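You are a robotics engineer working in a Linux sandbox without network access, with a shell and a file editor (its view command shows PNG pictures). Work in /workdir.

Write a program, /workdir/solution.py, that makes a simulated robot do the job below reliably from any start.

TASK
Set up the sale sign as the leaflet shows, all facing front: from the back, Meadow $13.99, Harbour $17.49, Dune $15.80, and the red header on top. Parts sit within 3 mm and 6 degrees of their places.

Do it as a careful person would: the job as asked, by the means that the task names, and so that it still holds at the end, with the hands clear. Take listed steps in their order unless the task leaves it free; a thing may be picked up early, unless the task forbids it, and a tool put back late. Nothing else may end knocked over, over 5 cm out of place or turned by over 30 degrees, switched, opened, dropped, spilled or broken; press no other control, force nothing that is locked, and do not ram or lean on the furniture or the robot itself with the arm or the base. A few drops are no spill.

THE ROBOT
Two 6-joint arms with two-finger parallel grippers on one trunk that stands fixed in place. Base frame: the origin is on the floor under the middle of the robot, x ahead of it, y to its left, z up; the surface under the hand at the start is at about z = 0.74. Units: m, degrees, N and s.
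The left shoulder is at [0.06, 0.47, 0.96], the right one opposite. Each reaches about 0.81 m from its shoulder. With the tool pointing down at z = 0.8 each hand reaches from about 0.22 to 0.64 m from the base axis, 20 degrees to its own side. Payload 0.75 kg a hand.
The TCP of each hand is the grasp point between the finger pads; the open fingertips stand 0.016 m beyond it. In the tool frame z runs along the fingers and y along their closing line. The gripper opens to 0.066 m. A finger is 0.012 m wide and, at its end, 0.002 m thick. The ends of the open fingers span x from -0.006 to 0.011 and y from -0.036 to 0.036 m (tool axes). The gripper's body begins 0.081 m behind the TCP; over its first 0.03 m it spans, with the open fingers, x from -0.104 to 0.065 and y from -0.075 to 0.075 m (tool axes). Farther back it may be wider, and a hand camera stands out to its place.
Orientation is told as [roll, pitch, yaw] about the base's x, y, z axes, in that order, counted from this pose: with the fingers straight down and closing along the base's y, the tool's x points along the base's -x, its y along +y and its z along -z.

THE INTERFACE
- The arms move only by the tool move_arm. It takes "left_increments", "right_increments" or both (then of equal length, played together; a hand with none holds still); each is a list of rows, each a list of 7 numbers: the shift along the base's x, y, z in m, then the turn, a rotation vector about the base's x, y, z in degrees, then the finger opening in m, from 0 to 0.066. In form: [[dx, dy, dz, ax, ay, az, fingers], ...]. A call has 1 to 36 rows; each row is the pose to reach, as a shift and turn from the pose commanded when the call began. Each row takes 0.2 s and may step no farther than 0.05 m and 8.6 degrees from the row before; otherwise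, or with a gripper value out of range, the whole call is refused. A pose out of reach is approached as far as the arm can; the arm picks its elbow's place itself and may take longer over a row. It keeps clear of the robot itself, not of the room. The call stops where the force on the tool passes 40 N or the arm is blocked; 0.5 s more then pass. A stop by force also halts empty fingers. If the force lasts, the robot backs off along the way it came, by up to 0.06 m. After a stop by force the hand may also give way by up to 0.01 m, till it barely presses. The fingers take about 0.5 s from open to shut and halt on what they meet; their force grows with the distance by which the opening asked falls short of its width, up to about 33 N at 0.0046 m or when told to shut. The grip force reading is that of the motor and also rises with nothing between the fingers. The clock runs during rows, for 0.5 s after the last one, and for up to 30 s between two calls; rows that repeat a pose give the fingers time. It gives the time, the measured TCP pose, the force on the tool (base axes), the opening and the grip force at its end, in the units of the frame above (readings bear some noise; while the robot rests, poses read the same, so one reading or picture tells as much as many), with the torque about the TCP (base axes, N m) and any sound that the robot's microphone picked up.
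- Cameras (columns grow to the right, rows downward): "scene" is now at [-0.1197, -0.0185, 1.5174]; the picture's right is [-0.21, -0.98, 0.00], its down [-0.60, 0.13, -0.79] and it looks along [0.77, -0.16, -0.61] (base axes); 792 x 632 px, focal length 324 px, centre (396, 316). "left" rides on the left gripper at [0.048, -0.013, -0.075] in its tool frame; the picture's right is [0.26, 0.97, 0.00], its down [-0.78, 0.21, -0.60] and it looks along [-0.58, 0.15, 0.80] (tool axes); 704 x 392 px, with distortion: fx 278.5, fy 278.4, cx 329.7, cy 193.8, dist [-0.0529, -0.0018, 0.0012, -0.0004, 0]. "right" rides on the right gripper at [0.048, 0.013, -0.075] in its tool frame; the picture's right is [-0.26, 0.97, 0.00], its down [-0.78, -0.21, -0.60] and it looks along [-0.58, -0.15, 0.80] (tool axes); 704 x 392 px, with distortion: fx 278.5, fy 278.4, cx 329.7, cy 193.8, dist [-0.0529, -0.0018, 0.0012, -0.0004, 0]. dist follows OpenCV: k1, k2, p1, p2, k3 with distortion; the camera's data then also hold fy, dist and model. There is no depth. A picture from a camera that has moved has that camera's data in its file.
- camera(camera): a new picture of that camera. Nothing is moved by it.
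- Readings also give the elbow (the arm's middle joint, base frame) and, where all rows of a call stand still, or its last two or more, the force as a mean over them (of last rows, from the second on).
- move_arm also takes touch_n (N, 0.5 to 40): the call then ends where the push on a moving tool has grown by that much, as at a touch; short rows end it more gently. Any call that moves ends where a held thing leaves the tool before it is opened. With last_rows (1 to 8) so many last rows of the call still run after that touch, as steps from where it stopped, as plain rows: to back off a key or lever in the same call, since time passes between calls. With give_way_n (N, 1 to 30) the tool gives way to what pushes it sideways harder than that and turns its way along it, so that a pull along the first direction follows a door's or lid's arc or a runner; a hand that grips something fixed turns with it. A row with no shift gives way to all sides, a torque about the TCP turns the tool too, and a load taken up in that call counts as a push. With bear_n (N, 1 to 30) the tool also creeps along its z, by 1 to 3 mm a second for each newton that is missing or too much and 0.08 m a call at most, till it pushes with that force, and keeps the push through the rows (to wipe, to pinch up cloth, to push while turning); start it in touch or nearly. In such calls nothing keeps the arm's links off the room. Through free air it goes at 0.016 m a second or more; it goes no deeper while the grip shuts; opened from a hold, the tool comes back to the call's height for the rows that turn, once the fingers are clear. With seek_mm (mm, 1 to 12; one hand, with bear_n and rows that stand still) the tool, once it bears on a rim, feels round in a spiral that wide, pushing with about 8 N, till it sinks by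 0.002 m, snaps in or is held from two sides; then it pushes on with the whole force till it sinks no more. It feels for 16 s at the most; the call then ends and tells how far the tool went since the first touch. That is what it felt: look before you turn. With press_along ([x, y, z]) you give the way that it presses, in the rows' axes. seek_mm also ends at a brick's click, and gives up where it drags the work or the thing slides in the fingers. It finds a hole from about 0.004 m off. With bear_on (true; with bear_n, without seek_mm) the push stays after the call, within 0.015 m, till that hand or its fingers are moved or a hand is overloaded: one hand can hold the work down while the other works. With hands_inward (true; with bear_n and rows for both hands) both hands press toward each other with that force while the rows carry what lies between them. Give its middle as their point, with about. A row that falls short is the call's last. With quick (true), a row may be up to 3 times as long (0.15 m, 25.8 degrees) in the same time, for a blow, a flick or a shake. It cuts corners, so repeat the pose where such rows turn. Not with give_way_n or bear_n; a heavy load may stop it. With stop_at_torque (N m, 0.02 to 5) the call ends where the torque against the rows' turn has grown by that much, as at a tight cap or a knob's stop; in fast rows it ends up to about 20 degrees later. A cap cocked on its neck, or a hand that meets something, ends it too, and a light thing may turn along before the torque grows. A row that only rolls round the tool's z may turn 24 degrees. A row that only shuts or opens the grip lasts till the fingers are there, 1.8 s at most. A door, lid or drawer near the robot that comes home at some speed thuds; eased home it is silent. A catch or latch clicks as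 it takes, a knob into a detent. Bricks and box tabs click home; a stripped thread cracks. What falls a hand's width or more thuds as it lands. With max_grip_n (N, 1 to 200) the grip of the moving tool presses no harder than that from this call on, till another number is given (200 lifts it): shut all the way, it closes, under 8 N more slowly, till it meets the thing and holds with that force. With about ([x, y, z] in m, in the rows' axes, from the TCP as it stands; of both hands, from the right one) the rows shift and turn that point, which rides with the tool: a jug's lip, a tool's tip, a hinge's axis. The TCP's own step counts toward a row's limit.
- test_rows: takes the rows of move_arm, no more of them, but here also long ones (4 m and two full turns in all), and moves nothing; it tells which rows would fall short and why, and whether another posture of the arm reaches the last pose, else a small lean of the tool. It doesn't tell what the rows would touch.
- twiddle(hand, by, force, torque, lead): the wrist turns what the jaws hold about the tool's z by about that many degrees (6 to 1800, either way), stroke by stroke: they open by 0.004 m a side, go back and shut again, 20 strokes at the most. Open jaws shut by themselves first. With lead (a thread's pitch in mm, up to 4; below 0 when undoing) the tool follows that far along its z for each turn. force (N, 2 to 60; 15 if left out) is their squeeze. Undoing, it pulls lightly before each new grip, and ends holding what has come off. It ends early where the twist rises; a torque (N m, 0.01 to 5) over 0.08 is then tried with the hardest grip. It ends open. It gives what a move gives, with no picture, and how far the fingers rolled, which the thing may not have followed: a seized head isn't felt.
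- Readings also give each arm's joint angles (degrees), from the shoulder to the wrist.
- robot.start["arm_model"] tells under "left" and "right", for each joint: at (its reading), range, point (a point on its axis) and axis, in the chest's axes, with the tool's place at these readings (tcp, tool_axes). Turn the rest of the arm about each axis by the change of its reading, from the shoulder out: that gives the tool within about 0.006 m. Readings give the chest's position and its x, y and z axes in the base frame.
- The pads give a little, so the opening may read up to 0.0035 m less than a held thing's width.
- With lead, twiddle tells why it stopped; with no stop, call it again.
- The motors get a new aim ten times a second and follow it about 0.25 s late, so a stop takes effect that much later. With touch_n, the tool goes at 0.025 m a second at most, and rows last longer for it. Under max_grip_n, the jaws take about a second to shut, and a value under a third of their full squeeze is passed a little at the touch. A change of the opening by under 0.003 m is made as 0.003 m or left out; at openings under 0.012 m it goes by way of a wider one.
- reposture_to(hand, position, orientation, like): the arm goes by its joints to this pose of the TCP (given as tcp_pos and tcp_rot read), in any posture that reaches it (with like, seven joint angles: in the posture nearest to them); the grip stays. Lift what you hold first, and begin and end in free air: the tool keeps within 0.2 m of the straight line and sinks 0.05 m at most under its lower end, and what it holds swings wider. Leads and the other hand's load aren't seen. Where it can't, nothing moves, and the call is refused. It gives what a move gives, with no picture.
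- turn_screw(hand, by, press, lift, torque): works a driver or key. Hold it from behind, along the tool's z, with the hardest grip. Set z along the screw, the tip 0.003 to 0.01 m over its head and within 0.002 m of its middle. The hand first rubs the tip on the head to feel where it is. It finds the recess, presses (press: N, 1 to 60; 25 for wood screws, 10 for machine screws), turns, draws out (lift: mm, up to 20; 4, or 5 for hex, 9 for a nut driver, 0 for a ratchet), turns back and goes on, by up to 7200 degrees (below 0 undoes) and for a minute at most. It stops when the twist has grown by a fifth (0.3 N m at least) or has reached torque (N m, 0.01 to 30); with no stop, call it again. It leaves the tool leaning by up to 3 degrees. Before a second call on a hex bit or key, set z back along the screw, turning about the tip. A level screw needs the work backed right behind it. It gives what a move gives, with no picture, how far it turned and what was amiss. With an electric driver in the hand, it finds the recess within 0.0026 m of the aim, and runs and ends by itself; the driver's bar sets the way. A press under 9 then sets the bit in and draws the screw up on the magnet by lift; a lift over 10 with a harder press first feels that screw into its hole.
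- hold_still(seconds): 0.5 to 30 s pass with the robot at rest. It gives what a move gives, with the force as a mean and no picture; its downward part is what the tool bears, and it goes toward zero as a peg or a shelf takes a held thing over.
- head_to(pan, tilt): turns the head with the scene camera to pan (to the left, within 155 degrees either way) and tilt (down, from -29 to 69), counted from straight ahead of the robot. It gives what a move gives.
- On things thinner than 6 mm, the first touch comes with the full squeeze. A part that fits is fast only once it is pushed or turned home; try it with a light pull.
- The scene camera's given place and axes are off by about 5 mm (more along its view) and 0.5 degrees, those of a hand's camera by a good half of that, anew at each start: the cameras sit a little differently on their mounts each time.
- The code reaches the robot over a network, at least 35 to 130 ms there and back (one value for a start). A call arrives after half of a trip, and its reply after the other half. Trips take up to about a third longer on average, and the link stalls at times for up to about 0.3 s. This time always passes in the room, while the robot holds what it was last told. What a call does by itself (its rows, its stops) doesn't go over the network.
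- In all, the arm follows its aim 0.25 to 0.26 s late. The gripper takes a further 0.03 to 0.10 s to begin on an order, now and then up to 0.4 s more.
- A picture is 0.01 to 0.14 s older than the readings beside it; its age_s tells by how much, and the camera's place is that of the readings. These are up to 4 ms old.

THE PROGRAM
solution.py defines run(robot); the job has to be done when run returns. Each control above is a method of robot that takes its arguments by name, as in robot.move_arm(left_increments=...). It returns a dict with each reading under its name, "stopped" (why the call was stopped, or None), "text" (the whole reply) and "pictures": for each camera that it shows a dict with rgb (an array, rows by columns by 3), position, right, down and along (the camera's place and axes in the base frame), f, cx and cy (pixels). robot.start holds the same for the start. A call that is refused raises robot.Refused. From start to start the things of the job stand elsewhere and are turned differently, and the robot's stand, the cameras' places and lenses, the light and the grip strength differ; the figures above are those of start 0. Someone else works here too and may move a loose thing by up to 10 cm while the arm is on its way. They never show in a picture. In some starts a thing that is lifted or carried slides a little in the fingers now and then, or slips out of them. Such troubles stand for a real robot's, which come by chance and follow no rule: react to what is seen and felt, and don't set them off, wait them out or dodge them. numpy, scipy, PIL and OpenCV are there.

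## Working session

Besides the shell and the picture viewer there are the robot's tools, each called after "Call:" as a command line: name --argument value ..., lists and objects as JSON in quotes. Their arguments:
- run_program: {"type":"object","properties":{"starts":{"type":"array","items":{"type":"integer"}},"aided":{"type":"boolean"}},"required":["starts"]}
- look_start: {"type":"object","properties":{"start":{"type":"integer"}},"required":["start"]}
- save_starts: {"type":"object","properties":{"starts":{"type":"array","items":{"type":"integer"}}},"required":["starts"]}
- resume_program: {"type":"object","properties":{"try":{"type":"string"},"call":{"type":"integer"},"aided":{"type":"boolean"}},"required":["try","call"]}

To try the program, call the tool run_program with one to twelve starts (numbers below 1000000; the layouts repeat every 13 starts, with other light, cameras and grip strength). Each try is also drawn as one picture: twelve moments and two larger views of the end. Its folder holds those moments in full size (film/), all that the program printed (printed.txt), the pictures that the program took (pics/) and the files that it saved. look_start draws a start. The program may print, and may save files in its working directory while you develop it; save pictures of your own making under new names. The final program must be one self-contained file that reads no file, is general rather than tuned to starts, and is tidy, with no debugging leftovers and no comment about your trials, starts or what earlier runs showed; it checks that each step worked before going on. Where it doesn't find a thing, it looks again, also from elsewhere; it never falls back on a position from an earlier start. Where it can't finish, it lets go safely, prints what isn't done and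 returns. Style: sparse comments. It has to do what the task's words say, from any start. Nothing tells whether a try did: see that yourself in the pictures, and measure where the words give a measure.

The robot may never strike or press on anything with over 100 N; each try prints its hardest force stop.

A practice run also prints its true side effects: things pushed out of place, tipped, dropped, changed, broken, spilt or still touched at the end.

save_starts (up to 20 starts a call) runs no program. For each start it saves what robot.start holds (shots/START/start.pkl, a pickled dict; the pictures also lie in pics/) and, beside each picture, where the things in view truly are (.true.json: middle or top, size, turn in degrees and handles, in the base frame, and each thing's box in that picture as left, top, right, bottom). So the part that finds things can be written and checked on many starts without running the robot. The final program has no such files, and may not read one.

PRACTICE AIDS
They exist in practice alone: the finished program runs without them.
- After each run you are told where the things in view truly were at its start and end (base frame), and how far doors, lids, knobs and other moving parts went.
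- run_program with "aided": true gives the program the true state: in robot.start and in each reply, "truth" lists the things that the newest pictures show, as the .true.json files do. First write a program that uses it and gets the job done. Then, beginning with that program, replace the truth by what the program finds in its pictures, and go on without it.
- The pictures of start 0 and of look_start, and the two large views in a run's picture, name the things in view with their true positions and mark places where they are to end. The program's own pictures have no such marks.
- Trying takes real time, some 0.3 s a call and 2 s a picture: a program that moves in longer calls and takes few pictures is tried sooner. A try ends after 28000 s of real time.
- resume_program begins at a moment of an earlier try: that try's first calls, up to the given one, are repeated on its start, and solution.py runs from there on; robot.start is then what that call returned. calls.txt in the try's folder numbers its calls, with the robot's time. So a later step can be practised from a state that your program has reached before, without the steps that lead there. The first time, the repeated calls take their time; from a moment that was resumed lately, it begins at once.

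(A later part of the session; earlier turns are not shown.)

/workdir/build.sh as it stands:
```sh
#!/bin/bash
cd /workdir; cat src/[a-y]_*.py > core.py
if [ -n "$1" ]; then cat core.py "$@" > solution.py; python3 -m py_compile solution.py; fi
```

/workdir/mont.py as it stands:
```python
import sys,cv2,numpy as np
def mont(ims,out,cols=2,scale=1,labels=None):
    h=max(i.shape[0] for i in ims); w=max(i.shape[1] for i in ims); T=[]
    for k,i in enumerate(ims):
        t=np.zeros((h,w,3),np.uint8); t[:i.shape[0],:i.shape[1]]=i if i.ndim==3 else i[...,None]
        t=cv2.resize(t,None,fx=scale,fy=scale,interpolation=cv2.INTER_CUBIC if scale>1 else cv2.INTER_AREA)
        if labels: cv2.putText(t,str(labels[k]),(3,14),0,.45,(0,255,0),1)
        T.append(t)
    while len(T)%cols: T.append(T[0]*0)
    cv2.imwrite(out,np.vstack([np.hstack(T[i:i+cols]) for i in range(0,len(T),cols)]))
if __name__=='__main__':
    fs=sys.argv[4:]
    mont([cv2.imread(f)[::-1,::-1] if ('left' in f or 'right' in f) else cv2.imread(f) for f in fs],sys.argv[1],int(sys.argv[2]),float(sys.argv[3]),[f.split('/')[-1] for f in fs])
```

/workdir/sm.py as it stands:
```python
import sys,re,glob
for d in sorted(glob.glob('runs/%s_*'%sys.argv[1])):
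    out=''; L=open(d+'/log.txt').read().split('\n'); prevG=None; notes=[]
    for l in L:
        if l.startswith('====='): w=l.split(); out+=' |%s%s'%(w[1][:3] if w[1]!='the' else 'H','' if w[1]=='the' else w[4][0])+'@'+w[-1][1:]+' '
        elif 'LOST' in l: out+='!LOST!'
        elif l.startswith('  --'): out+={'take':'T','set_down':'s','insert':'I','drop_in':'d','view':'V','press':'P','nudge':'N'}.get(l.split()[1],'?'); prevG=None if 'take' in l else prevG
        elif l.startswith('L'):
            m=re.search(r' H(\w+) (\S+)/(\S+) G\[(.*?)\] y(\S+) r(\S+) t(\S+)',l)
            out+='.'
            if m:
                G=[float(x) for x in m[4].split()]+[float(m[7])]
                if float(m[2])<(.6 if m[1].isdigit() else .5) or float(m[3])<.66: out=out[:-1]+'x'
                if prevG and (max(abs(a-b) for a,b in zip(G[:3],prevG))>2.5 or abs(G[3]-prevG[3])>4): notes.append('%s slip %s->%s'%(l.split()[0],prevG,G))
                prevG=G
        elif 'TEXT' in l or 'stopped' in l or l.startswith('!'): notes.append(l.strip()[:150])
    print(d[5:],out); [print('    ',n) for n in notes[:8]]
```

```bash
cd /workdir; cat src/i_job.py
```

```text
# ---------------------------------------------------------------- the job

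class Lost(Exception):
    """The part is not in the fingers, or not where it was."""


class Job:
    def __init__(self, robot):
        self.robot = robot
        self.arms = [Arm(robot, "left"), Arm(robot, "right")]
        self.world = World(self.arms)
        self.plan = Planner(self.world)
        self.active = None
        self.open_views = {}
        self.seats = [Seat(name, row, column) for row, block, price in ROWS for column, name in enumerate([block, *price])]
        self.seats.append(Seat("header"))

    # -- getting about

    def park(self, arm):
        rest = tool_pose((0.32, 0.47 * arm.side, 0.99))
        if arm.miss(rest) < 0.03:
            return
        if self.world.stand is None:
            above = shifted(arm.pose, max(0.97 - arm.pose[2, 3], 0) * UP)
            arm.follow(joint_path(arm.hand, np.array([arm.pose, above, rest])))
        else:
            arm.follow(self.plan.route(arm, rest))
        arm.restate_aim()

    def travel(self, arm, goal):
        if self.active not in (None, arm):
            self.park(self.active)
        self.active = arm
        for _ in range(2):
            if arm.follow(self.plan.route(arm, goal)) and arm.miss(goal) < 12 * MM:
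                return True
            self.check_grip(arm)
            arm.restate_aim()
        return False

    def look(self, arm, around=True):
        self.check_grip(arm)
        return self.world.look(arm, around)

    def check_grip(self, arm):
        if arm.held and arm.gap < min(2 * arm.held.model.half.min() - 4.5 * MM, 0.02):
            self.let_go(arm, OPEN)
            raise Lost

    def grip(self, arm, thing):
        arm.set_opening(0)
        thing.place(arm, squared(inv(arm.pose) @ thing.pose))
        arm.held, thing.handled = thing, True

    def let_go(self, arm, opening):
        arm.held.place(arm, arm.held.in_tool)
        arm.held = None
        arm.set_opening(opening)

    # -- finding things

    def survey(self):
        for arm in self.arms:
            arm.opening = OPEN
            self.park(arm)
            any(arm.find_mount() for _ in range(3))
            self.open_views[arm] = arm.picture()
        if not any(map(self.world.find_stand, self.head_views())):
            return False
        any(map(self.world.find_header, self.head_views()))
        return all([self.view_stand(arm) for arm in self.arms[::-1]])

    def head_views(self):
        for arm in self.arms:
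            self.park(arm)
        for pan in (-10, -28, 10, 28):
            self.robot.head_to(pan=pan, tilt=40)
            yield Picture(self.robot.camera(camera="scene")["pictures"]["scene"])

    def view(self, thing):
        arm, T = self.plan.view_of(self.open_views, thing)
        if arm:
            arm.opening = OPEN
            self.travel(arm, T)
        return bool(arm) and thing in self.look(arm).things

    def view_stand(self, arm, wanted=3):
        """Look at the stand from a few poses, which tells the errors of the arm's readings."""
        found = 0
        for x, y, z, tilt, share in ((0.03, 0.04, 0.15, 15, 0.5), (0, 0, 0.12, 30, 1), (0.12, 0.09, 0.13, 20, 0.7), (0, 0.08, 0.13, 0, 0.2),
                                     (0.06, 0.02, 0.12, 10, 0.7), (-0.03, 0.05, 0.11, 25, 0.6), (0.08, 0.1, 0.11, 15, 1)):
            p = apply(self.world.stand, (x, y * arm.side, z))
            out = unit((p - SHOULDER[arm.hand]) * [1, 1, 0])
            views = tool_pose(p - out * np.arange(0, 0.2, 0.01)[:, None], tilt * DEG, share * np.arctan2(out[1], out[0]))
            self.travel(arm, views[np.argmax(strain(arm, views) < 0.5)])
            found += self.look(arm, found > 0).stand is not None
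            if found == wanted:
                break
        return found > 0

    def loose(self, name):
        return [thing for thing in self.world.things if thing.name == name and not thing.seat]

    def search(self, done, about, radius):
        """Look over the table, nearest to a point first, until done() says so."""
        weight = np.exp(-norm(CELLS[:, :2] - about[:2], axis=1) / radius)
        for _ in range(2):
            for _ in range(16):
                if done():
                    return True
                arm, view = self.plan.next_view(self.open_views, weight * ~self.world.seen)
                if arm is None:
                    break
                arm.opening = OPEN
                self.travel(arm, view)
                self.look(arm)
                self.world.seen |= in_view(self.open_views[arm], view @ arm.mount, CELLS)
            self.world.seen[:] = False
        return done()

    # -- handling

    def take(self, thing, seat, places):
        """Pick a part up. Gives the arm that holds it."""
        for _ in range(4):
            cost, arm, grip, width, direct = self.plan.choose(thing, seat, places)
            if arm is None:
                raise Lost
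            before = thing.pose
            arm.opening = opening_for(width)
            self.travel(arm, hovering(levelled(thing.pose) @ grip))
            name = thing.name
            if thing not in self.look(arm).things or thing.name != name:
                raise Lost
            T = levelled(thing.pose) @ grip
            stages = np.array([[T, hovering(T, 0.3), hovering(T, 0.6)]])
            if (norm(before[:3, 3] - thing.pose[:3, 3]) < 12 * MM and angle_between(before, thing.pose) < 12 * DEG
                    and np.isfinite(stage_costs(arm, stages, np.array([arm.opening]), self.world.boxes(thing), True, 0)[0])):
                break
        else:
            raise Lost
        arm.line(hovering(T, 0.45))
        arm.settle(hovering(T, 0.45), 2 * MM, 2)
        arm.line(T)
        arm.settle(T, 1.5 * MM, 2)
        self.grip(arm, thing)
        if not 2 * np.abs(thing.in_tool[1, :3]) @ thing.model.half - 4 * MM < arm.gap < width + 4 * MM:
            self.let_go(arm, opening_for(width))
            arm.line(hovering(T))
            raise Lost
        arm.line(shifted(arm.pose, 0.04 * UP))
        self.look(arm)
        return arm, direct

    def set_down(self, arm, places, seat):
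        thing, width = arm.held, arm.gap + MM
        for _ in range(4):
            cost, place = self.plan.best_place(arm, thing, inv(thing.in_tool), width, places)
            if place is None:
                place = levelled(shifted(thing.pose, -0.04 * UP))
            self.travel(arm, shifted(place @ inv(thing.in_tool), 0.04 * UP))
            known = len(self.world.things)
            self.look(arm)
            T = place @ inv(thing.in_tool)
            if len(self.world.things) == known and np.isfinite(strain(arm, T)):
                break
            places = self.plan.places(thing, seat)
        arm.line(shifted(T, 6 * MM * UP), shifted(T, -2 * MM * UP))
        arm.relax()
        self.let_go(arm, opening_for(width))
        arm.line(arm.pose @ pose((0, 0, -0.025)), hovering(arm.pose))
        self.look(arm)

    def insert(self, arm, seat):
        """Lower one corner of the leaning part into its seat, slide it into the seat's corner, and let it stand up."""
        thing = arm.held

        def tool(lean, back, across, height):
            return self.world.stand @ seat.entry(arm.side, lean, back * MM, across * MM, height * MM) @ inv(thing.in_tool)

        for _ in range(4):
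            costs, (lean,) = self.plan.seat_costs(arm, thing, seat, inv(thing.in_tool)[None])
            if not np.isfinite(costs[0]):
                return False
            entering, grip = np.maximum(lean, seat.entering), thing.in_tool
            self.travel(arm, tool(entering, 3.5, 3.5, 22))
            self.look(arm, False)
            arm.line(tool(entering, 3.5, 3.5, 6))
            self.look(arm, False)
            if angle_between(grip, thing.in_tool) > 4 * DEG:
                continue
            arm.settle(tool(entering, 3.5, 3.5, 2.5), 1.5 * MM, 2)
            if seat.name == "header":
                stroke = [(entering, 3.5, 3.5, -1.5), (entering, -1.5, 3.5, -2), (entering, -1.5, -4, -2), (lean, -1, -3, -4)]
            else:
                back, across = 8 * np.tan(lean) - [1.5, 2]
                stroke = [(entering, 3.5, 3.5, -4.5), (entering, -1, min(across, -1), -5.5), (lean, back, across, -10)]
            arm.line(*[tool(*entry) for entry in stroke], step=2 * MM)
            self.look(arm, False)
            corner = apply(inv(self.world.stand @ seat.pose) @ thing.pose, seat.corner(arm.side)) - seat.corner(arm.side)
            arm.relax()
            if corner[2] < seat.depth + (1 if seat.name == "header" else -2) * MM and norm(corner[:2]) < 4.5 * MM:
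                self.drop_in(arm, seat, tool((0, 0), 3, 0, -4))
                return True
            arm.line(shifted(arm.pose, 0.025 * UP))
        return False

    def drop_in(self, arm, seat, upright):
        """Let the part fall home. The header is pushed upright between the loose fingers, so that it slides down."""
        thing = arm.held
        self.let_go(arm, arm.gap + (11 if seat.name == "header" else 5) * MM)
        if seat.name == "header":
            T = upright @ pose(PAD, rot(0, np.arange(-24, 25) * DEG)) @ pose(-PAD)
            costs = strain(arm, T) + np.abs(np.arange(-24, 25)) / 3
            if np.isfinite(costs.min()):
                arm.line(T[costs.argmin()], step=2 * MM)
            arm.set_opening(0.04)
        arm.line(shifted(arm.pose, 0.02 * UP), hovering(arm.pose))
        thing.or_at = self.world.stand @ seat.pose
        if seat.name != "header":
            self.look(arm)
        if not self.seated(seat):
            self.view(thing)

    def seated(self, seat):
        for thing in self.loose(seat.name):
            if thing.sighted and self.world.misfit(thing, seat) < 1:
                thing.seat = seat
        return any(thing.seat is seat for thing in self.world.things)

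    def find(self, name, about):
        if name != "header":
            return self.search(lambda: self.loose(name), about, 0.1)
        for _ in range(3):
            if self.loose(name) and self.view(self.loose(name)[0]):
                return True
            any(map(self.world.find_header, self.head_views()))
        return False

    def fill(self, seat):
        about = self.world.stand[:3, 3]
        for _ in range(8):
            if self.seated(seat) or not self.find(seat.name, about) or self.seated(seat):
                break
            places = self.plan.places(self.loose(seat.name)[0], seat)
            thing = min(self.loose(seat.name), key=lambda t: self.plan.choose(t, seat, places)[0] - 9 * (self.world.misfit(t, seat) < 8))
            try:
                arm, direct = self.take(thing, seat, places)
                if not (direct and self.insert(arm, seat)):
                    self.set_down(arm, places, seat)
            except Lost:
                about = thing.pose[:3, 3]
                self.world.things = [other for other in self.world.things if other is not thing]
                self.world.seen &= norm(CELLS[:, :2] - about[:2], axis=1) > 0.25
        return self.seated(seat)

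    def all_found(self):
        names = [thing.name for thing in self.world.things]
        wanted = [seat.name for seat in self.seats if seat.name != "header"]
        return all(names.count(name) >= wanted.count(name) for name in wanted)

    def work(self):
        if not self.survey():
            return
        self.search(self.all_found, self.world.stand[:3, 3], 0.3)
        side = np.sign(self.world.stand[1, 3])
        for seat in sorted(self.seats, key=lambda s: (s.row == 3, -s.row, s.name in DIGITS, side * s.pose[1, 3])):
            self.fill(seat)


def run(robot):
    job = Job(robot)
    job.work()
    for arm in job.arms:
        job.park(arm)
    missing = [seat.label for seat in job.seats if not job.seated(seat)]
    print("Not done: " + ", ".join(missing) if missing else "The sign is set up.")
```

```bash
cd /workdir; ./build.sh dev.py full.py; cat full.py; ls runs | tail -5; cat show.py off.py
```

```text
_run=run
def run(robot):
    old=Job.__init__
    def init(self,r): old(self,r); DEV['job']=self
    Job.__init__=init; t0=_time.process_time()
    try: _run(Counted(robot))
    finally: dump(DEV['job']); print('cpu %.0f'%(_time.process_time()-t0))
013_start1
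013_start2
014_start1
014_start11
014_start2
import sys,cv2
from mont import mont
d=sys.argv[1]; crop=sys.argv[2]; fs=sys.argv[3:]
ims=[cv2.imread(f'{d}/L{int(n):03d}.jpg') for n in fs]
if crop=='c': mont([i[110:350,230:570] for i in ims],'v/a.png',2 if len(ims)<5 else 3,2 if len(ims)<5 else 1.4,fs)
else: mont(ims,'v/a.png',2,1,fs)
from core import *
import pickle,json,glob,time
from mont import mont
np.set_printoptions(precision=2,suppress=True,linewidth=200); U=np.r_[[1e3]*3,[1/DEG]*3]
def load(run,n,_c={}):
    if run not in _c:
        _c[run]=pickle.load(open(f'runs/{run}/dev.pkl','rb')); _c[run]['files']=sorted((f[:-4] for f in glob.glob(f'runs/{run}/pics/*.png') if 'scene' not in f),key=lambda f:int(f.split('/')[-1].split('_')[0]))[-len(_c[run]['pics']):]
    r=_c[run]['pics'][n]; f=_c[run]['files'][n]; assert r['hand'] in f; d=json.load(open(f+'.json')); d['rgb']=cv2.imread(f+'.png')[...,::-1]
    pic=Picture(d); pic.r=r; pic.cam=corrected(r['hand'],r['q'],r['errors'])@r['mount']; pic.raw=d['rgb']
    for hull in fingers(BLADE,r['gap'])+fingers(ROOT,r['gap']): pic.hide(apply(inv(r['mount']),hull))
    return pic
def count(run): return len(pickle.load(open(f'runs/{run}/dev.pkl','rb'))['pics'])
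def face(pic,K,half,which,res=.125,pad=2):
    hx,hy,hz=half/MM
    if which=='top': a,b=np.meshgrid(np.arange(hy+pad,-hy-pad-.01,-res),np.arange(hx+pad,-hx-pad-.01,-res)); P=np.dstack([b,a,a*0+hz])
    else: a,b=np.meshgrid(np.arange(hy+pad,-hy-pad-.01,-res),np.arange(hz+pad,-hz-pad-.01,-res)); P=np.dstack([a*0-hx,a,b])
    return sample(pic.rgb,pic.project(apply(K,P.reshape(-1,3)*MM))).reshape(P.shape)
def only(m,keep):
    import copy
    o=copy.copy(m); o.edges_from=lambda eye:(lambda P,k:(P,k&keep))(*m.edges_from(eye)); return o
```

Call:
run_program --starts '[3,4,5,6,7,8]' --aided true

```text
start 3: the program ran to its end; ended at 984 s after 568 calls; force stops 0; side effects: none; picture: runs/015_start3/film.png
truly, at the start (base frame, m): dune style block middle [0.483, -0.293, 0.754], turned -124.0 degrees; harbour style block middle [0.542, -0.42, 0.754], turned -72.0 degrees; meadow style block middle [0.608, -0.289, 0.754], turned -92.0 degrees; number one cube middle [0.418, 0.045, 0.754], turned -70.0 degrees; number five cube middle [0.665, 0.224, 0.754], turned -66.0 degrees; number eight cube middle [0.69, 0.093, 0.754], turned -46.0 degrees; number zero cube middle [0.418, -0.288, 0.754], turned -86.0 degrees; number one cube middle [0.394, -0.354, 0.754], turned -71.0 degrees; number seven cube middle [0.604, 0.069, 0.754], turned -103.0 degrees; number four cube middle [0.533, 0.104, 0.754], turned -84.0 degrees; number nine cube middle [0.534, 0.05, 0.754], turned -97.0 degrees; number one cube middle [0.408, 0.255, 0.754], turned -118.0 degrees; number three cube middle [0.599, 0.313, 0.754], turned -107.0 degrees; number nine cube middle [0.417, 0.157, 0.754], turned -83.0 degrees; number nine cube middle [0.593, 0.162,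 0.754], turned -100.0 degrees; sale header middle [0.675, -0.393, 0.781], turned -97.0 degrees
truly, at the end (base frame, m): dune style block middle [0.504, -0.026, 0.767], turned -90.0 degrees; harbour style block middle [0.571, -0.025, 0.779], turned -90.0 degrees; meadow style block middle [0.636, -0.025, 0.791], turned -90.0 degrees; number one cube middle [0.637, -0.097, 0.791], turned -90.0 degrees; number five cube middle [0.505, -0.129, 0.767], turned -90.0 degrees; number eight cube middle [0.504, -0.172, 0.767], turned -90.0 degrees; number zero cube middle [0.504, -0.204, 0.767], turned -90.0 degrees; number one cube middle [0.571, -0.098, 0.779], turned -90.0 degrees; number seven cube middle [0.571, -0.129, 0.779], turned -89.0 degrees; number four cube middle [0.571, -0.171, 0.779], turned -90.0 degrees; number nine cube middle [0.57, -0.204, 0.779], turned -90.0 degrees; number one cube middle [0.505, -0.097, 0.767], turned -90.0 degrees; number three cube middle [0.636, -0.13, 0.791], turned -90.0 degrees; number nine cube middle [0.637, -0.17, 0.791], turned -90.0 degrees; number nine cube middle [0.636, -0.204, 0.791], turned -90.0 degrees; sale header middle [0.683, -0.11, 0.819], turned -90.0 degrees
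The sign is set up.
cpu 65

start 4: the program ran to its end; ended at 907 s after 522 calls; force stops 0; side effects: none; picture: runs/015_start4/film.png
truly, at the start (base frame, m): dune style block middle [0.349, -0.208, 0.754], turned -67.0 degrees; harbour style block middle [0.563, -0.459, 0.754], turned -86.0 degrees; meadow style block middle [0.608, -0.313, 0.754], turned -83.0 degrees; number one cube middle [0.411, 0.021, 0.754], turned -131.0 degrees; number five cube middle [0.659, 0.153, 0.754], turned -98.0 degrees; number eight cube middle [0.662, 0.096, 0.754], turned -70.0 degrees; number zero cube middle [0.533, -0.274, 0.754], turned -82.0 degrees; number one cube middle [0.385, -0.361, 0.754], turned -122.0 degrees; number seven cube middle [0.545, 0.123, 0.754], turned -100.0 degrees; number four cube middle [0.565, 0.054, 0.754], turned -108.0 degrees; number nine cube middle [0.487, 0.086, 0.754], turned -82.0 degrees; number one cube middle [0.37, 0.172, 0.754], turned -110.0 degrees; number three cube middle [0.479, 0.287, 0.754], turned -59.0 degrees; number nine cube middle [0.405, 0.12, 0.754], turned -120.0 degrees; number nine cube middle [0.638, 0.307, 0.754], turned -74.0 degrees; sale header middle [0.676, -0.39, 0.781], turned -101.0 degrees
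truly, at the end (base frame, m): dune style block middle [0.505, -0.026, 0.767], turned -90.0 degrees; harbour style block middle [0.571, -0.025, 0.779], turned -91.0 degrees; meadow style block middle [0.636, -0.026, 0.791], turned -90.0 degrees; number one cube middle [0.57, -0.098, 0.779], turned -90.0 degrees; number five cube middle [0.504, -0.13, 0.767], turned -90.0 degrees; number eight cube middle [0.504, -0.172, 0.767], turned -90.0 degrees; number zero cube middle [0.505, -0.204, 0.767], turned -90.0 degrees; number one cube middle [0.637, -0.097, 0.791], turned -91.0 degrees; number seven cube middle [0.571, -0.13, 0.779], turned -90.0 degrees; number four cube middle [0.57, -0.172, 0.779], turned -90.0 degrees; number nine cube middle [0.637, -0.171, 0.791], turned -91.0 degrees; number one cube middle [0.505, -0.097, 0.767], turned -90.0 degrees; number three cube middle [0.637, -0.13, 0.791], turned -90.0 degrees; number nine cube middle [0.636, -0.204, 0.791], turned -90.0 degrees; number nine cube middle [0.57, -0.204, 0.779], turned -90.0 degrees; sale header middle [0.683, -0.11, 0.819], turned -90.0 degrees
The sign is set up.
cpu 69

start 5: the program ran to its end; ended at 1048 s after 614 calls; force stops 0; side effects: none; picture: runs/015_start5/film.png
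truly, at the start (base frame, m): dune style block middle [0.391, -0.204, 0.754], turned -81.0 degrees; harbour style block middle [0.428, -0.404, 0.754], turned -93.0 degrees; meadow style block middle [0.597, -0.337, 0.754], turned -76.0 degrees; number one cube middle [0.423, 0.093, 0.754], turned -126.0 degrees; number five cube middle [0.729, 0.188, 0.754], turned -56.0 degrees; number eight cube middle [0.632, 0.053, 0.754], turned -70.0 degrees; number zero cube middle [0.444, -0.312, 0.754], turned -120.0 degrees; number one cube middle [0.521, -0.384, 0.754], turned -93.0 degrees; number seven cube middle [0.537, 0.08, 0.754], turned -57.0 degrees; number four cube middle [0.56, 0.139, 0.754], turned -134.0 degrees; number nine cube middle [0.613, 0.139, 0.754], turned -107.0 degrees; number one cube middle [0.424, 0.15, 0.754], turned -65.0 degrees; number three cube middle [0.608, 0.235, 0.754], turned -108.0 degrees; number nine cube middle [0.452, 0.211, 0.754], turned -85.0 degrees; number nine cube middle [0.54, 0.298, 0.754], turned -57.0 degrees; sale header middle [0.674, -0.381, 0.781], turned -91.0 degrees
truly, at the end (base frame, m): dune style block middle [0.504, -0.026, 0.767], turned -90.0 degrees; harbour style block middle [0.57, -0.025, 0.779], turned -90.0 degrees; meadow style block middle [0.637, -0.025, 0.791], turned -89.0 degrees; number one cube middle [0.505, -0.097, 0.767], turned -91.0 degrees; number five cube middle [0.505, -0.13, 0.767], turned -90.0 degrees; number eight cube middle [0.506, -0.171, 0.767], turned -89.0 degrees; number zero cube middle [0.505, -0.204, 0.767], turned -90.0 degrees; number one cube middle [0.57, -0.098, 0.779], turned -90.0 degrees; number seven cube middle [0.571, -0.129, 0.779], turned -90.0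 degrees; number four cube middle [0.571, -0.172, 0.779], turned -89.0 degrees; number nine cube middle [0.571, -0.204, 0.779], turned -90.0 degrees; number one cube middle [0.637, -0.096, 0.791], turned -90.0 degrees; number three cube middle [0.637, -0.129, 0.791], turned -90.0 degrees; number nine cube middle [0.638, -0.17, 0.791], turned -90.0 degrees; number nine cube middle [0.637, -0.203, 0.791], turned -89.0 degrees; sale header middle [0.683, -0.109, 0.819], turned -90.0 degrees
The sign is set up.
cpu 79

start 6: the program ran to its end; ended at 821 s after 477 calls; force stops 0; side effects: none; picture: runs/015_start6/film.png
truly, at the start (base frame, m): dune style block middle [0.42, -0.261, 0.754], turned -78.0 degrees; harbour style block middle [0.491, -0.322, 0.754], turned -105.0 degrees; meadow style block middle [0.589, -0.314, 0.754], turned -95.0 degrees; number one cube middle [0.432, 0.082, 0.754], turned -105.0 degrees; number five cube middle [0.699, 0.128, 0.754], turned -66.0 degrees; number eight cube middle [0.652, 0.072, 0.754], turned -95.0 degrees; number zero cube middle [0.545, -0.344, 0.754], turned -96.0 degrees; number one cube middle [0.523, -0.454, 0.754], turned -129.0 degrees; number seven cube middle [0.607, 0.084, 0.754], turned -99.0 degrees; number four cube middle [0.544, 0.118, 0.754], turned -78.0 degrees; number nine cube middle [0.439, 0.008, 0.754], turned -89.0 degrees; number one cube middle [0.399, 0.141, 0.754], turned -51.0 degrees; number three cube middle [0.682, 0.184, 0.754], turned -119.0 degrees; number nine cube middle [0.374, 0.087, 0.754], turned -85.0 degrees; number nine cube middle [0.497, 0.187, 0.754], turned -92.0 degrees; sale header middle [0.677, -0.392, 0.781], turned -89.0 degrees
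truly, at the end (base frame, m): dune style block middle [0.505, -0.025, 0.767], turned -90.0 degrees; harbour style block middle [0.57, -0.026, 0.779], turned -90.0 degrees; meadow style block middle [0.636, -0.025, 0.791], turned -90.0 degrees; number one cube middle [0.505, -0.098, 0.767], turned -90.0 degrees; number five cube middle [0.505, -0.13, 0.767], turned -89.0 degrees; number eight cube middle [0.505, -0.172, 0.767], turned -90.0 degrees; number zero cube middle [0.505, -0.204, 0.767], turned -90.0 degrees; number one cube middle [0.572, -0.096, 0.779], turned -90.0 degrees; number seven cube middle [0.571, -0.129, 0.779], turned -89.0 degrees; number four cube middle [0.571, -0.171, 0.779], turned -90.0 degrees; number nine cube middle [0.638, -0.17, 0.791], turned -90.0 degrees; number one cube middle [0.637, -0.096, 0.791], turned -90.0 degrees; number three cube middle [0.637, -0.129, 0.791], turned -90.0 degrees; number nine cube middle [0.637, -0.203, 0.791], turned -90.0 degrees; number nine cube middle [0.571, -0.204, 0.779], turned -90.0 degrees; sale header middle [0.685, -0.109, 0.819], turned -90.0 degrees
The sign is set up.
cpu 59

start 7: the program ran to its end; ended at 1011 s after 599 calls; force stops 0; side effects: none; picture: runs/015_start7/film.png
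truly, at the start (base frame, m): dune style block middle [0.443, -0.303, 0.754], turned -92.0 degrees; harbour style block middle [0.529, -0.423, 0.754], turned -98.0 degrees; meadow style block middle [0.602, -0.361, 0.754], turned -77.0 degrees; number one cube middle [0.413, 0.063, 0.754], turned -109.0 degrees; number five cube middle [0.674, 0.238, 0.754], turned -51.0 degrees; number eight cube middle [0.67, 0.094, 0.754], turned -76.0 degrees; number zero cube middle [0.536, -0.324, 0.754], turned -105.0 degrees; number one cube middle [0.428, -0.409, 0.754], turned -103.0 degrees; number seven cube middle [0.543, 0.059, 0.754], turned -103.0 degrees; number four cube middle [0.654, 0.172, 0.754], turned -96.0 degrees; number nine cube middle [0.562, 0.145, 0.754], turned -118.0 degrees; number one cube middle [0.565, 0.312, 0.754], turned -80.0 degrees; number three cube middle [0.617, 0.308, 0.754], turned -80.0 degrees; number nine cube middle [0.459, 0.219, 0.754], turned -83.0 degrees; number nine cube middle [0.594, 0.213, 0.754], turned -87.0 degrees; sale header middle [0.701, -0.373, 0.781], turned -84.0 degrees
truly, at the end (base frame, m): dune style block middle [0.504, -0.026, 0.767], turned -90.0 degrees; harbour style block middle [0.57, -0.025, 0.779], turned -89.0 degrees; meadow style block middle [0.636, -0.025, 0.791], turned -90.0 degrees; number one cube middle [0.57, -0.097, 0.779], turned -90.0 degrees; number five cube middle [0.504, -0.13, 0.767], turned -90.0 degrees; number eight cube middle [0.505, -0.173, 0.767], turned -89.0 degrees; number zero cube middle [0.504, -0.205, 0.767], turned -90.0 degrees; number one cube middle [0.637, -0.097, 0.791], turned -90.0 degrees; number seven cube middle [0.57, -0.13, 0.779], turned -90.0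 degrees; number four cube middle [0.571, -0.172, 0.779], turned -90.0 degrees; number nine cube middle [0.636, -0.204, 0.791], turned -90.0 degrees; number one cube middle [0.504, -0.098, 0.767], turned -90.0 degrees; number three cube middle [0.636, -0.13, 0.791], turned -90.0 degrees; number nine cube middle [0.637, -0.171, 0.791], turned -90.0 degrees; number nine cube middle [0.57, -0.204, 0.779], turned -90.0 degrees; sale header middle [0.683, -0.11, 0.819], turned -90.0 degrees
The sign is set up.
cpu 74

start 8: the program ran to its end; ended at 1128 s after 691 calls; force stops 2, the hardest at 54 N; side effects: sign figure is still touched; picture: runs/015_start8/film.png
truly, at the start (base frame, m): dune style block middle [0.419, -0.303, 0.754], turned -115.0 degrees; harbour style block middle [0.594, -0.456, 0.754], turned -93.0 degrees; meadow style block middle [0.601, -0.29, 0.754], turned -81.0 degrees; number one cube middle [0.436, 0.013, 0.754], turned -109.0 degrees; number five cube middle [0.684, 0.133, 0.754], turned -120.0 degrees; number eight cube middle [0.633, 0.089, 0.754], turned -64.0 degrees; number zero cube middle [0.511, -0.28, 0.754], turned -66.0 degrees; number one cube middle [0.597, -0.364, 0.754], turned -124.0 degrees; number seven cube middle [0.536, 0.084, 0.754], turned -113.0 degrees; number four cube middle [0.594, 0.151, 0.754], turned -122.0 degrees; number nine cube middle [0.443, 0.067, 0.754], turned -82.0 degrees; number one cube middle [0.347, 0.244, 0.754], turned -117.0 degrees; number three cube middle [0.477, 0.269, 0.754], turned -55.0 degrees; number nine cube middle [0.391, 0.176, 0.754], turned -82.0 degrees; number nine cube middle [0.613, 0.314, 0.754], turned -109.0 degrees; sale header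 middle [0.663, -0.351, 0.781], turned -87.0 degrees
truly, at the end (base frame, m): dune style block middle [0.238, 0.196, 0.767], turned -106.0 degrees; harbour style block middle [0.302, 0.178, 0.779], turned -106.0 degrees; meadow style block middle [0.366, 0.159, 0.791], turned -106.0 degrees; number one cube middle [0.282, 0.109, 0.779], turned -106.0 degrees; number five cube middle [0.21, 0.097, 0.767], turned -106.0 degrees; number eight cube middle [0.198, 0.057, 0.767], turned -106.0 degrees; number zero cube middle [0.189, 0.026, 0.767], turned -105.0 degrees; number seven cube middle [0.273, 0.079, 0.779], turned -106.0 degrees; number four cube middle [0.261, 0.038, 0.779], turned -106.0 degrees; number nine cube middle [0.325, 0.02, 0.791], turned -106.0 degrees; number one cube middle [0.219, 0.128, 0.767], turned -106.0 degrees; number nine cube middle [0.316, -0.011, 0.791], turned -106.0 degrees; number nine cube middle [0.252, 0.008, 0.779], turned -106.0 degrees; sale header middle [0.348, 0.145, 0.808], turned -114.0 degrees; number two cube middle [0.542, 0.204, 0.754], turned -98.0 degrees; number two cube middle [0.48, 0.142, 0.754], turned -85.0 degrees
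The right arm stopped: stopped in row 6 (right hand): the force on the tool passed its limit at 40 N (the readings are from after the stop); the commanded pose is now the measured one
The right arm stopped: stopped in row 22 (right hand): the force on the tool passed its limit at 54 N (the readings are from after the stop); the commanded pose is now the measured one
Not done: the header
cpu 85
```

```bash
cd /workdir; python3 sm.py 015; awk '/===== the header/,0' runs/015_start8/log.txt | cut -c1-230 | head -80
```

```text
015_start3 .................. |meab@66 T..I...d. |1b@86 T..I...d. |3b@105 T..s..T..I...d. |9b@142 T..s..T..I...d. |9b@178 T..s..T..I...d. |harm@214 T..I...d. |1m@235 T..I...d. |7m@257 T..s..T..I...d. |4m@294 T..s..T..I...d. |9m@333 T..s..T..I...d. |dunf@374 T..I...d. |1f@392 T..s..T..I...d. |5f@431 T..s..T..I...d. |8f@469 T.xsx.T..I...d. |0f@509 T..I...d. |H@528 V.T..I......dV.
015_start4 ............. |meab@48 T..I...d. |1b@70 T.!LOST!T..I...d. |3b@90 T..s..T..I...d. |9b@127 T..s..T..I...d. |9b@164 T..s..T..I...d. |harm@200 T..I...d. |1m@221 T..I...d. |7m@240 T..s..T..I...d. |4m@277 T..s..T..I...d. |9m@314 T..s..T..I...d. |dunf@350 T.xI...d. |1f@368 T..s..T..I...d. |5f@404 T..s..T..I...d. |8f@440 T.xsx.T..I...d. |0f@476 T..I...d. |H@495 V.T..I...dV.
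     L90 slip [-1.4, 0.0, 0.2, 11.8]->[-1.6, -0.0, 3.7, 13.7]
015_start5 .............................. |meab@100 T..I...d. |1b@121 T..s..T..I...d. |3b@158 T..s..T..I...d. |9b@196 T..s..T..I...d. |9b@237 T..s..T..I...d. |harm@279 T..I...d. |1m@299 T..I...d. |7m@319 T..s..T..I...d. |4m@357 T..s..T..I.....d. |9m@399 T..s..T..I...d. |dunf@441 T..I...d. |1f@460 T..I...d. |5f@481 T.xsx.T..I...d. |8f@517 .....T.xsx.T..I...d. |0f@567 T..I...d. |H@586 V.T..I...dV.
     L104 slip [0.2, -1.9, 2.0, 12.2]->[0.1, -1.5, 5.2, 16.6]
015_start6 ........... |meab@42 T..I...d. |1b@63 T..I...d. |3b@81 T..s..T..I...d. |9b@120 T..I...d. |9b@141 T..I...d. |harm@163 T..I...d. |1m@183 T..I...d. |7m@202 T..s..T..I...d. |4m@240 T..s..T..I...d. |9m@276 T..s..T..I...d. |dunf@314 T..I...d. |1f@333 T..I...d. |5f@354 T.xsx.T..I...d. |8f@393 T..s..T..I...d. |0f@431 T..I...d. |H@448 V.T..I...dV.
015_start7 .............................. |meab@96 T..I...d. |1b@117 T..I...d. |3b@139 T..s..T..I...d. |9b@180 T..s..T..I...d. |9b@218 T.!LOST!T..s..T..I...d. |harm@257 T..I...d. |1m@275 T..I...d. |7m@294 T..s..T..I...d. |4m@333 T..s..T..I...d. |9m@371 T..s..T..I...d. |dunf@410 T..I...d. |1f@431 T..s..T..I...d. |5f@472 T..s..T..I...d. |8f@510 T.xsx.T..I...d. |0f@547 T..I...d. |H@570 V.T..I...dV.
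015_start8 ...................... |meab@80 T..I...d. |1b@104 T..I...d. |3b@124 T..s..T..I...d. |9b@164 T..s..T..I...d. |9b@205 T..s..T..I...d. |harm@243 T..I...d. |1m@266 T..I...d. |7m@288 T.!LOST!..T..I...d. |4m@318 T..s..T..I...d. |9m@361 T..s..T..I...d. |dunf@400 T..I...d. |1f@420 T..s..T..I...d. |5f@465 T..s..T..I...d. |8f@504 T.xs..T..I...d. |0f@543 T..I...d. |H@562 V.T..I......dV.V.T..I.....dV.V.T..I....s.....
     L169 slip [2.2, -89.6, 27.2, 13.2]->[1.7, -94.4, 28.8, 2.8]
     L170 slip [1.7, -94.4, 28.8, 2.8]->[2.2, -95.2, 29.7, -2.2]
     L172 slip [2.0, -95.2, 30.0, -5.8]->[-0.1, -98.0, 27.9, -11.7]
     The right arm stopped: stopped in row 6 (right hand): the force on the tool passed its limit at 40 N (the readings are from after the stop); the comma
     The right arm stopped: stopped in row 22 (right hand): the force on the tool passed its limit at 54 N (the readings are from after the stop); the comm
     L173 slip [-0.1, -98.0, 27.9, -11.7]->[1.2, -102.1, 26.7, 1.5]
     L174 slip [1.2, -102.1, 26.7, 1.5]->[1.5, -98.2, 30.6, 10.4]
     L175 slip [1.5, -98.2, 30.6, 10.4]->[-0.8, -95.0, 34.0, 7.1]
===== the header c562
  -- view c562
L147 c564 r S0.97/295 [hea]
  -- take c564
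L148 c566 r [hea]
L149 c573 r Hhea 0.96/0.93 G[  1.6 -89.3  31.7] y89.4 r-3.3 t30.9 gap5.0 []
  -- insert c573
L150 c575 r S0.91/1610 Hhea 0.97/0.91 G[  1.8 -89.1  31.4] y88.8 r-2.6 t30.7 gap5.0 [] off[ -6.    2.1  28.1   3.  -11.5   0.3]
L151 c577 r S0.92/1577 Hhea 0.94/0.89 G[  1.5 -89.4  32. ] y90.1 r-2.7 t31.1 gap5.0 [] off[  0.    1.9  23.8   1.7 -12.3  -1.5]
L152 c581 r S0.92/1483 Hhea 0.98/0.89 G[  1.6 -89.4  32.1] y90.2 r-1.3 t33.0 gap4.8 [] off[ -5.7  -3.1   8.8  -1.9 -13.5  -0.1]
L153 c585 r S0.93/1626 Hhea 0.98/0.98 G[  1.4 -90.3  32.6] y90.2 r-1.2 t32.1 gap4.8 [] off[ -3.6   1.4  36.5   2.9 -13.1  -0.5]
L154 c587 r S0.92/1531 Hhea 0.97/0.96 G[  1.5 -90.   32.6] y90.2 r-1.1 t33.4 gap4.8 [] off[ -6.6   1.9  13.4   0.3 -12.4  -0.1]
L155 c591 r S0.93/1519 Hhea 0.81/0.85 G[  1.4 -89.9  32.6] y90.2 r-0.4 t34.4 gap5.0 [] off[ -9.5  -1.2   7.5  -0.9 -13.6  -0. ]
  -- drop_in c592
  -- view c596
L156 c598 r S0.99/384 [hea] off[ 2.  -0.1 -0.4  0.1  5.3 -0. ]
  -- view c598
L157 c600 r S0.94/2133 [hea 9 1 8 4 5 9 9 1 3] off[ 3.3  1.1 -1.1  0.3  4.8  0.5]
  -- take c600
L158 c602 r S0.93/1128 [hea 1 9 3 7] off[ 1.4 -0.7  0.7  0.2  4.6 -0.3]
L159 c609 r S0.91/1276 Hhea 0.96/0.98 G[  0.6 -89.9  22.6] y96.5 r0.5 t30.2 gap5.0 [1 9 1 3] off[ 34.8  -2.2  42.4   0.2 -17.4 -17.8]
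  -- insert c609
L160 c611 r S0.90/1365 Hhea 0.99/0.93 G[  1.2 -91.5  24.3] y90.6 r0.0 t30.6 gap5.0 [] off[-15.6   3.2  29.2   0.3 -17.4   5.8]
L161 c613 r S0.90/1471 Hhea 0.99/0.89 G[  1.2 -91.7  23.6] y90.0 r-0.3 t31.7 gap5.0 [] off[ -8.    1.3  19.4   0.8 -17.9   0.4]
L162 c615 r S0.91/1605 Hhea 0.99/0.98 G[  1.1 -91.7  23.5] y90.5 r-0.2 t31.4 gap5.0 [] off[ -2.4   2.4  38.6   2.1 -13.1  -0.9]
L163 c617 r S0.94/1443 Hhea 0.94/0.93 G[  1.1 -91.6  23.6] y90.4 r-0.0 t32.1 gap5.0 [] off[ -6.7   0.2  10.5   1.1 -12.4  -0.4]
L164 c621 r S0.93/1496 Hhea 0.97/0.86 G[  1.2 -91.7  23.6] y90.3 r-0.0 t32.3 gap5.0 [] off[ -6.7  -4.   11.7  -0.  -13.5  -0.2]
  -- drop_in c622
  -- view c626
L165 c628 r S0.99/202 [hea] off[-1.3 -4.2  7.5 -4.1 -0.7  0.1]
  -- view c628
L166 c630 r S0.95/2102 [hea 9 1 8 4 5 9 9 1 3] off[ 0.6 -4.6  6.1 -3.6 -0.3  0.9]
  -- take c630
L167 c632 r S0.91/1172 [hea 1 9 3 7] off[-3.2 -8.7 10.3 -5.   0.6 -0.8]
L168 c638 r S0.91/1417 Hhea 0.78/0.72 G[  2.2 -89.6  27.2] y89.9 r-2.8 t13.2 gap7.4 [1 9 1 5 3 7]
  -- insert c638
L169 c640 r S0.91/1324 Hhea 0.83/0.83 G[  1.7 -94.4  28.8] y88.6 r-1.5 t2.8 gap7.0 []
L170 c642 r S0.93/1141 Hhea 0.95/0.91 G[  2.2 -95.2  29.7] y88.5 r-2.9 t-2.2 gap6.4 [] off[ -8.2  -1.3  20.6   6.6 -12.7   2.5]
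L171 c644 r S0.93/1203 Hhea 0.85/0.90 G[  2.  -95.2  30. ] y88.3 r-2.8 t-5.8 gap7.0 [] off[ -8.4   5.9  40.8   5.7 -17.    2.1]
L172 c646 r S0.93/939 Hhea 0.92/0.94 G[ -0.1 -98.   27.9] y85.6 r-2.1 t-11.7 gap7.4 [] off[ -8.4   0.6  28.8   7.1 -18.4   3.8]
  -- set_down c646
The right arm stopped: stopped in row 6 (right hand): the force on the tool passed its limit at 40 N (the readings are from after the stop); the commanded pose is now the measured one
The right arm stopped: stopped in row 22 (right hand): the force on the tool passed its limit at 54 N (the readings are from after the stop); the commanded pose is now the measured one
L173 c651 r Hhea 0.86/0.81 G[   1.2 -102.1   26.7] y87.1 r0.4 t1.5 gap7.7 [8 0]
L174 c656 r Hhea 0.94/0.98 G[  1.5 -98.2  30.6] y92.7 r1.6 t10.4 gap6.6 [5 0 8]
L175 c658 r Hhea 0.88/0.92 G[ -0.8 -95.   34. ] y100.1 r-0.4 t7.1 gap5.0 [1]
L176 c660 r Hhea 0.89/0.90 G[ -0.8 -94.7  34.5] y100.2 r-0.3 t6.9 gap5.0 [5 1]
L177 c665 r [1 7]
Not done: the header
left off [ 0.8 -0.5  0.3 -3.2 -1.2  0.2] gain [0.  0.1 0.  0.2 0.2 0. ] shift [-0.8  1.5  0.9]
right off [-0.3  0.   0.1  0.1 -0.4  0.7] gain [0.1 0.3 0.2 0.4 0.2 0.1] shift [ 4.4 -1.7 -1.7]
stand [ 472.9 -112.2   -0.3]
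1(562,-104,778,-4) 9(622,-183,790,-4) 1(628,-110,789,-4) mea(634,-37,789,-4) dun(503,-26,766,-4) 0(487,-204,766,-4) 8(490,-172,766,-4) 4(556,-178,778,-4) 5(494,-130,766,-4) 2(482,139,753,4) har(569,-32,778,-4) 9(619,-215,790,-4) 2
cpu 85
```

View /workdir/runs/015_start8/film.png

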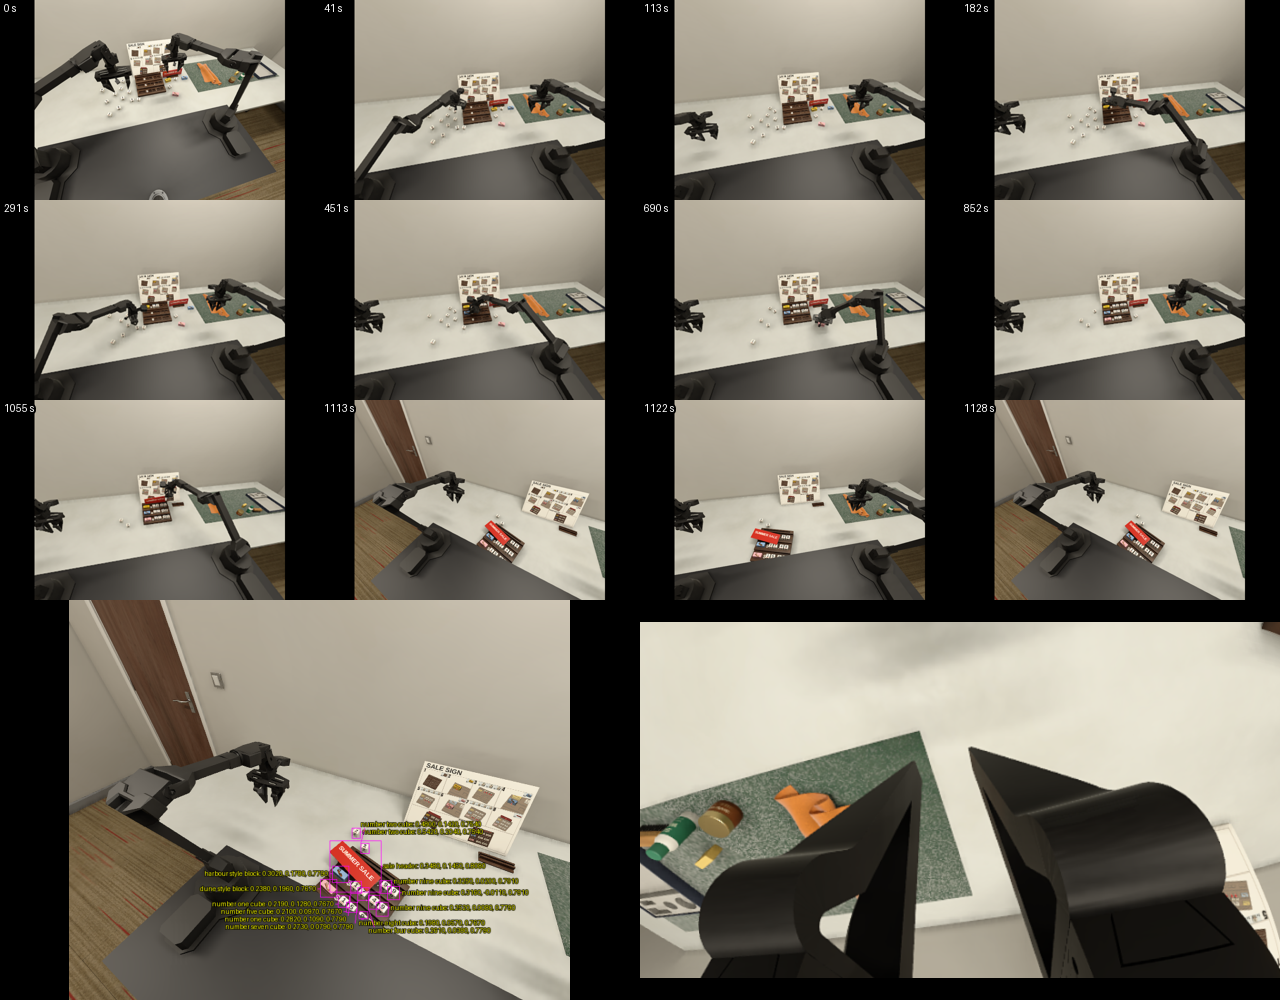

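```bash
cd /workdir; python3 show.py runs/015_start8 f 165 167 168 169 170 172 173 174; grep -n "" runs/015_start8/calls.txt | sed -n 632,652p | cut -c1-260
```

```text
632:632 1053.1 s camera
633:633 1055.0 s move_arm
634:634 1056.4 s move_arm
635:635 1057.4 s move_arm
636:636 1058.4 s move_arm
637:637 1060.2 s move_arm
638:638 1060.2 s camera
639:639 1062.7 s move_arm
640:640 1062.7 s camera
641:641 1064.6 s move_arm
642:642 1064.7 s camera
643:643 1067.3 s move_arm
644:644 1067.3 s camera
645:645 1069.0 s move_arm
646:646 1069.1 s camera
647:647 1070.9 s move_arm
648:648 1071.7 s reposture_to
649:649 1076.6 s move_arm
650:650 1077.4 s reposture_to
651:651 1077.5 s camera
652:652 1081.3 s move_arm
```

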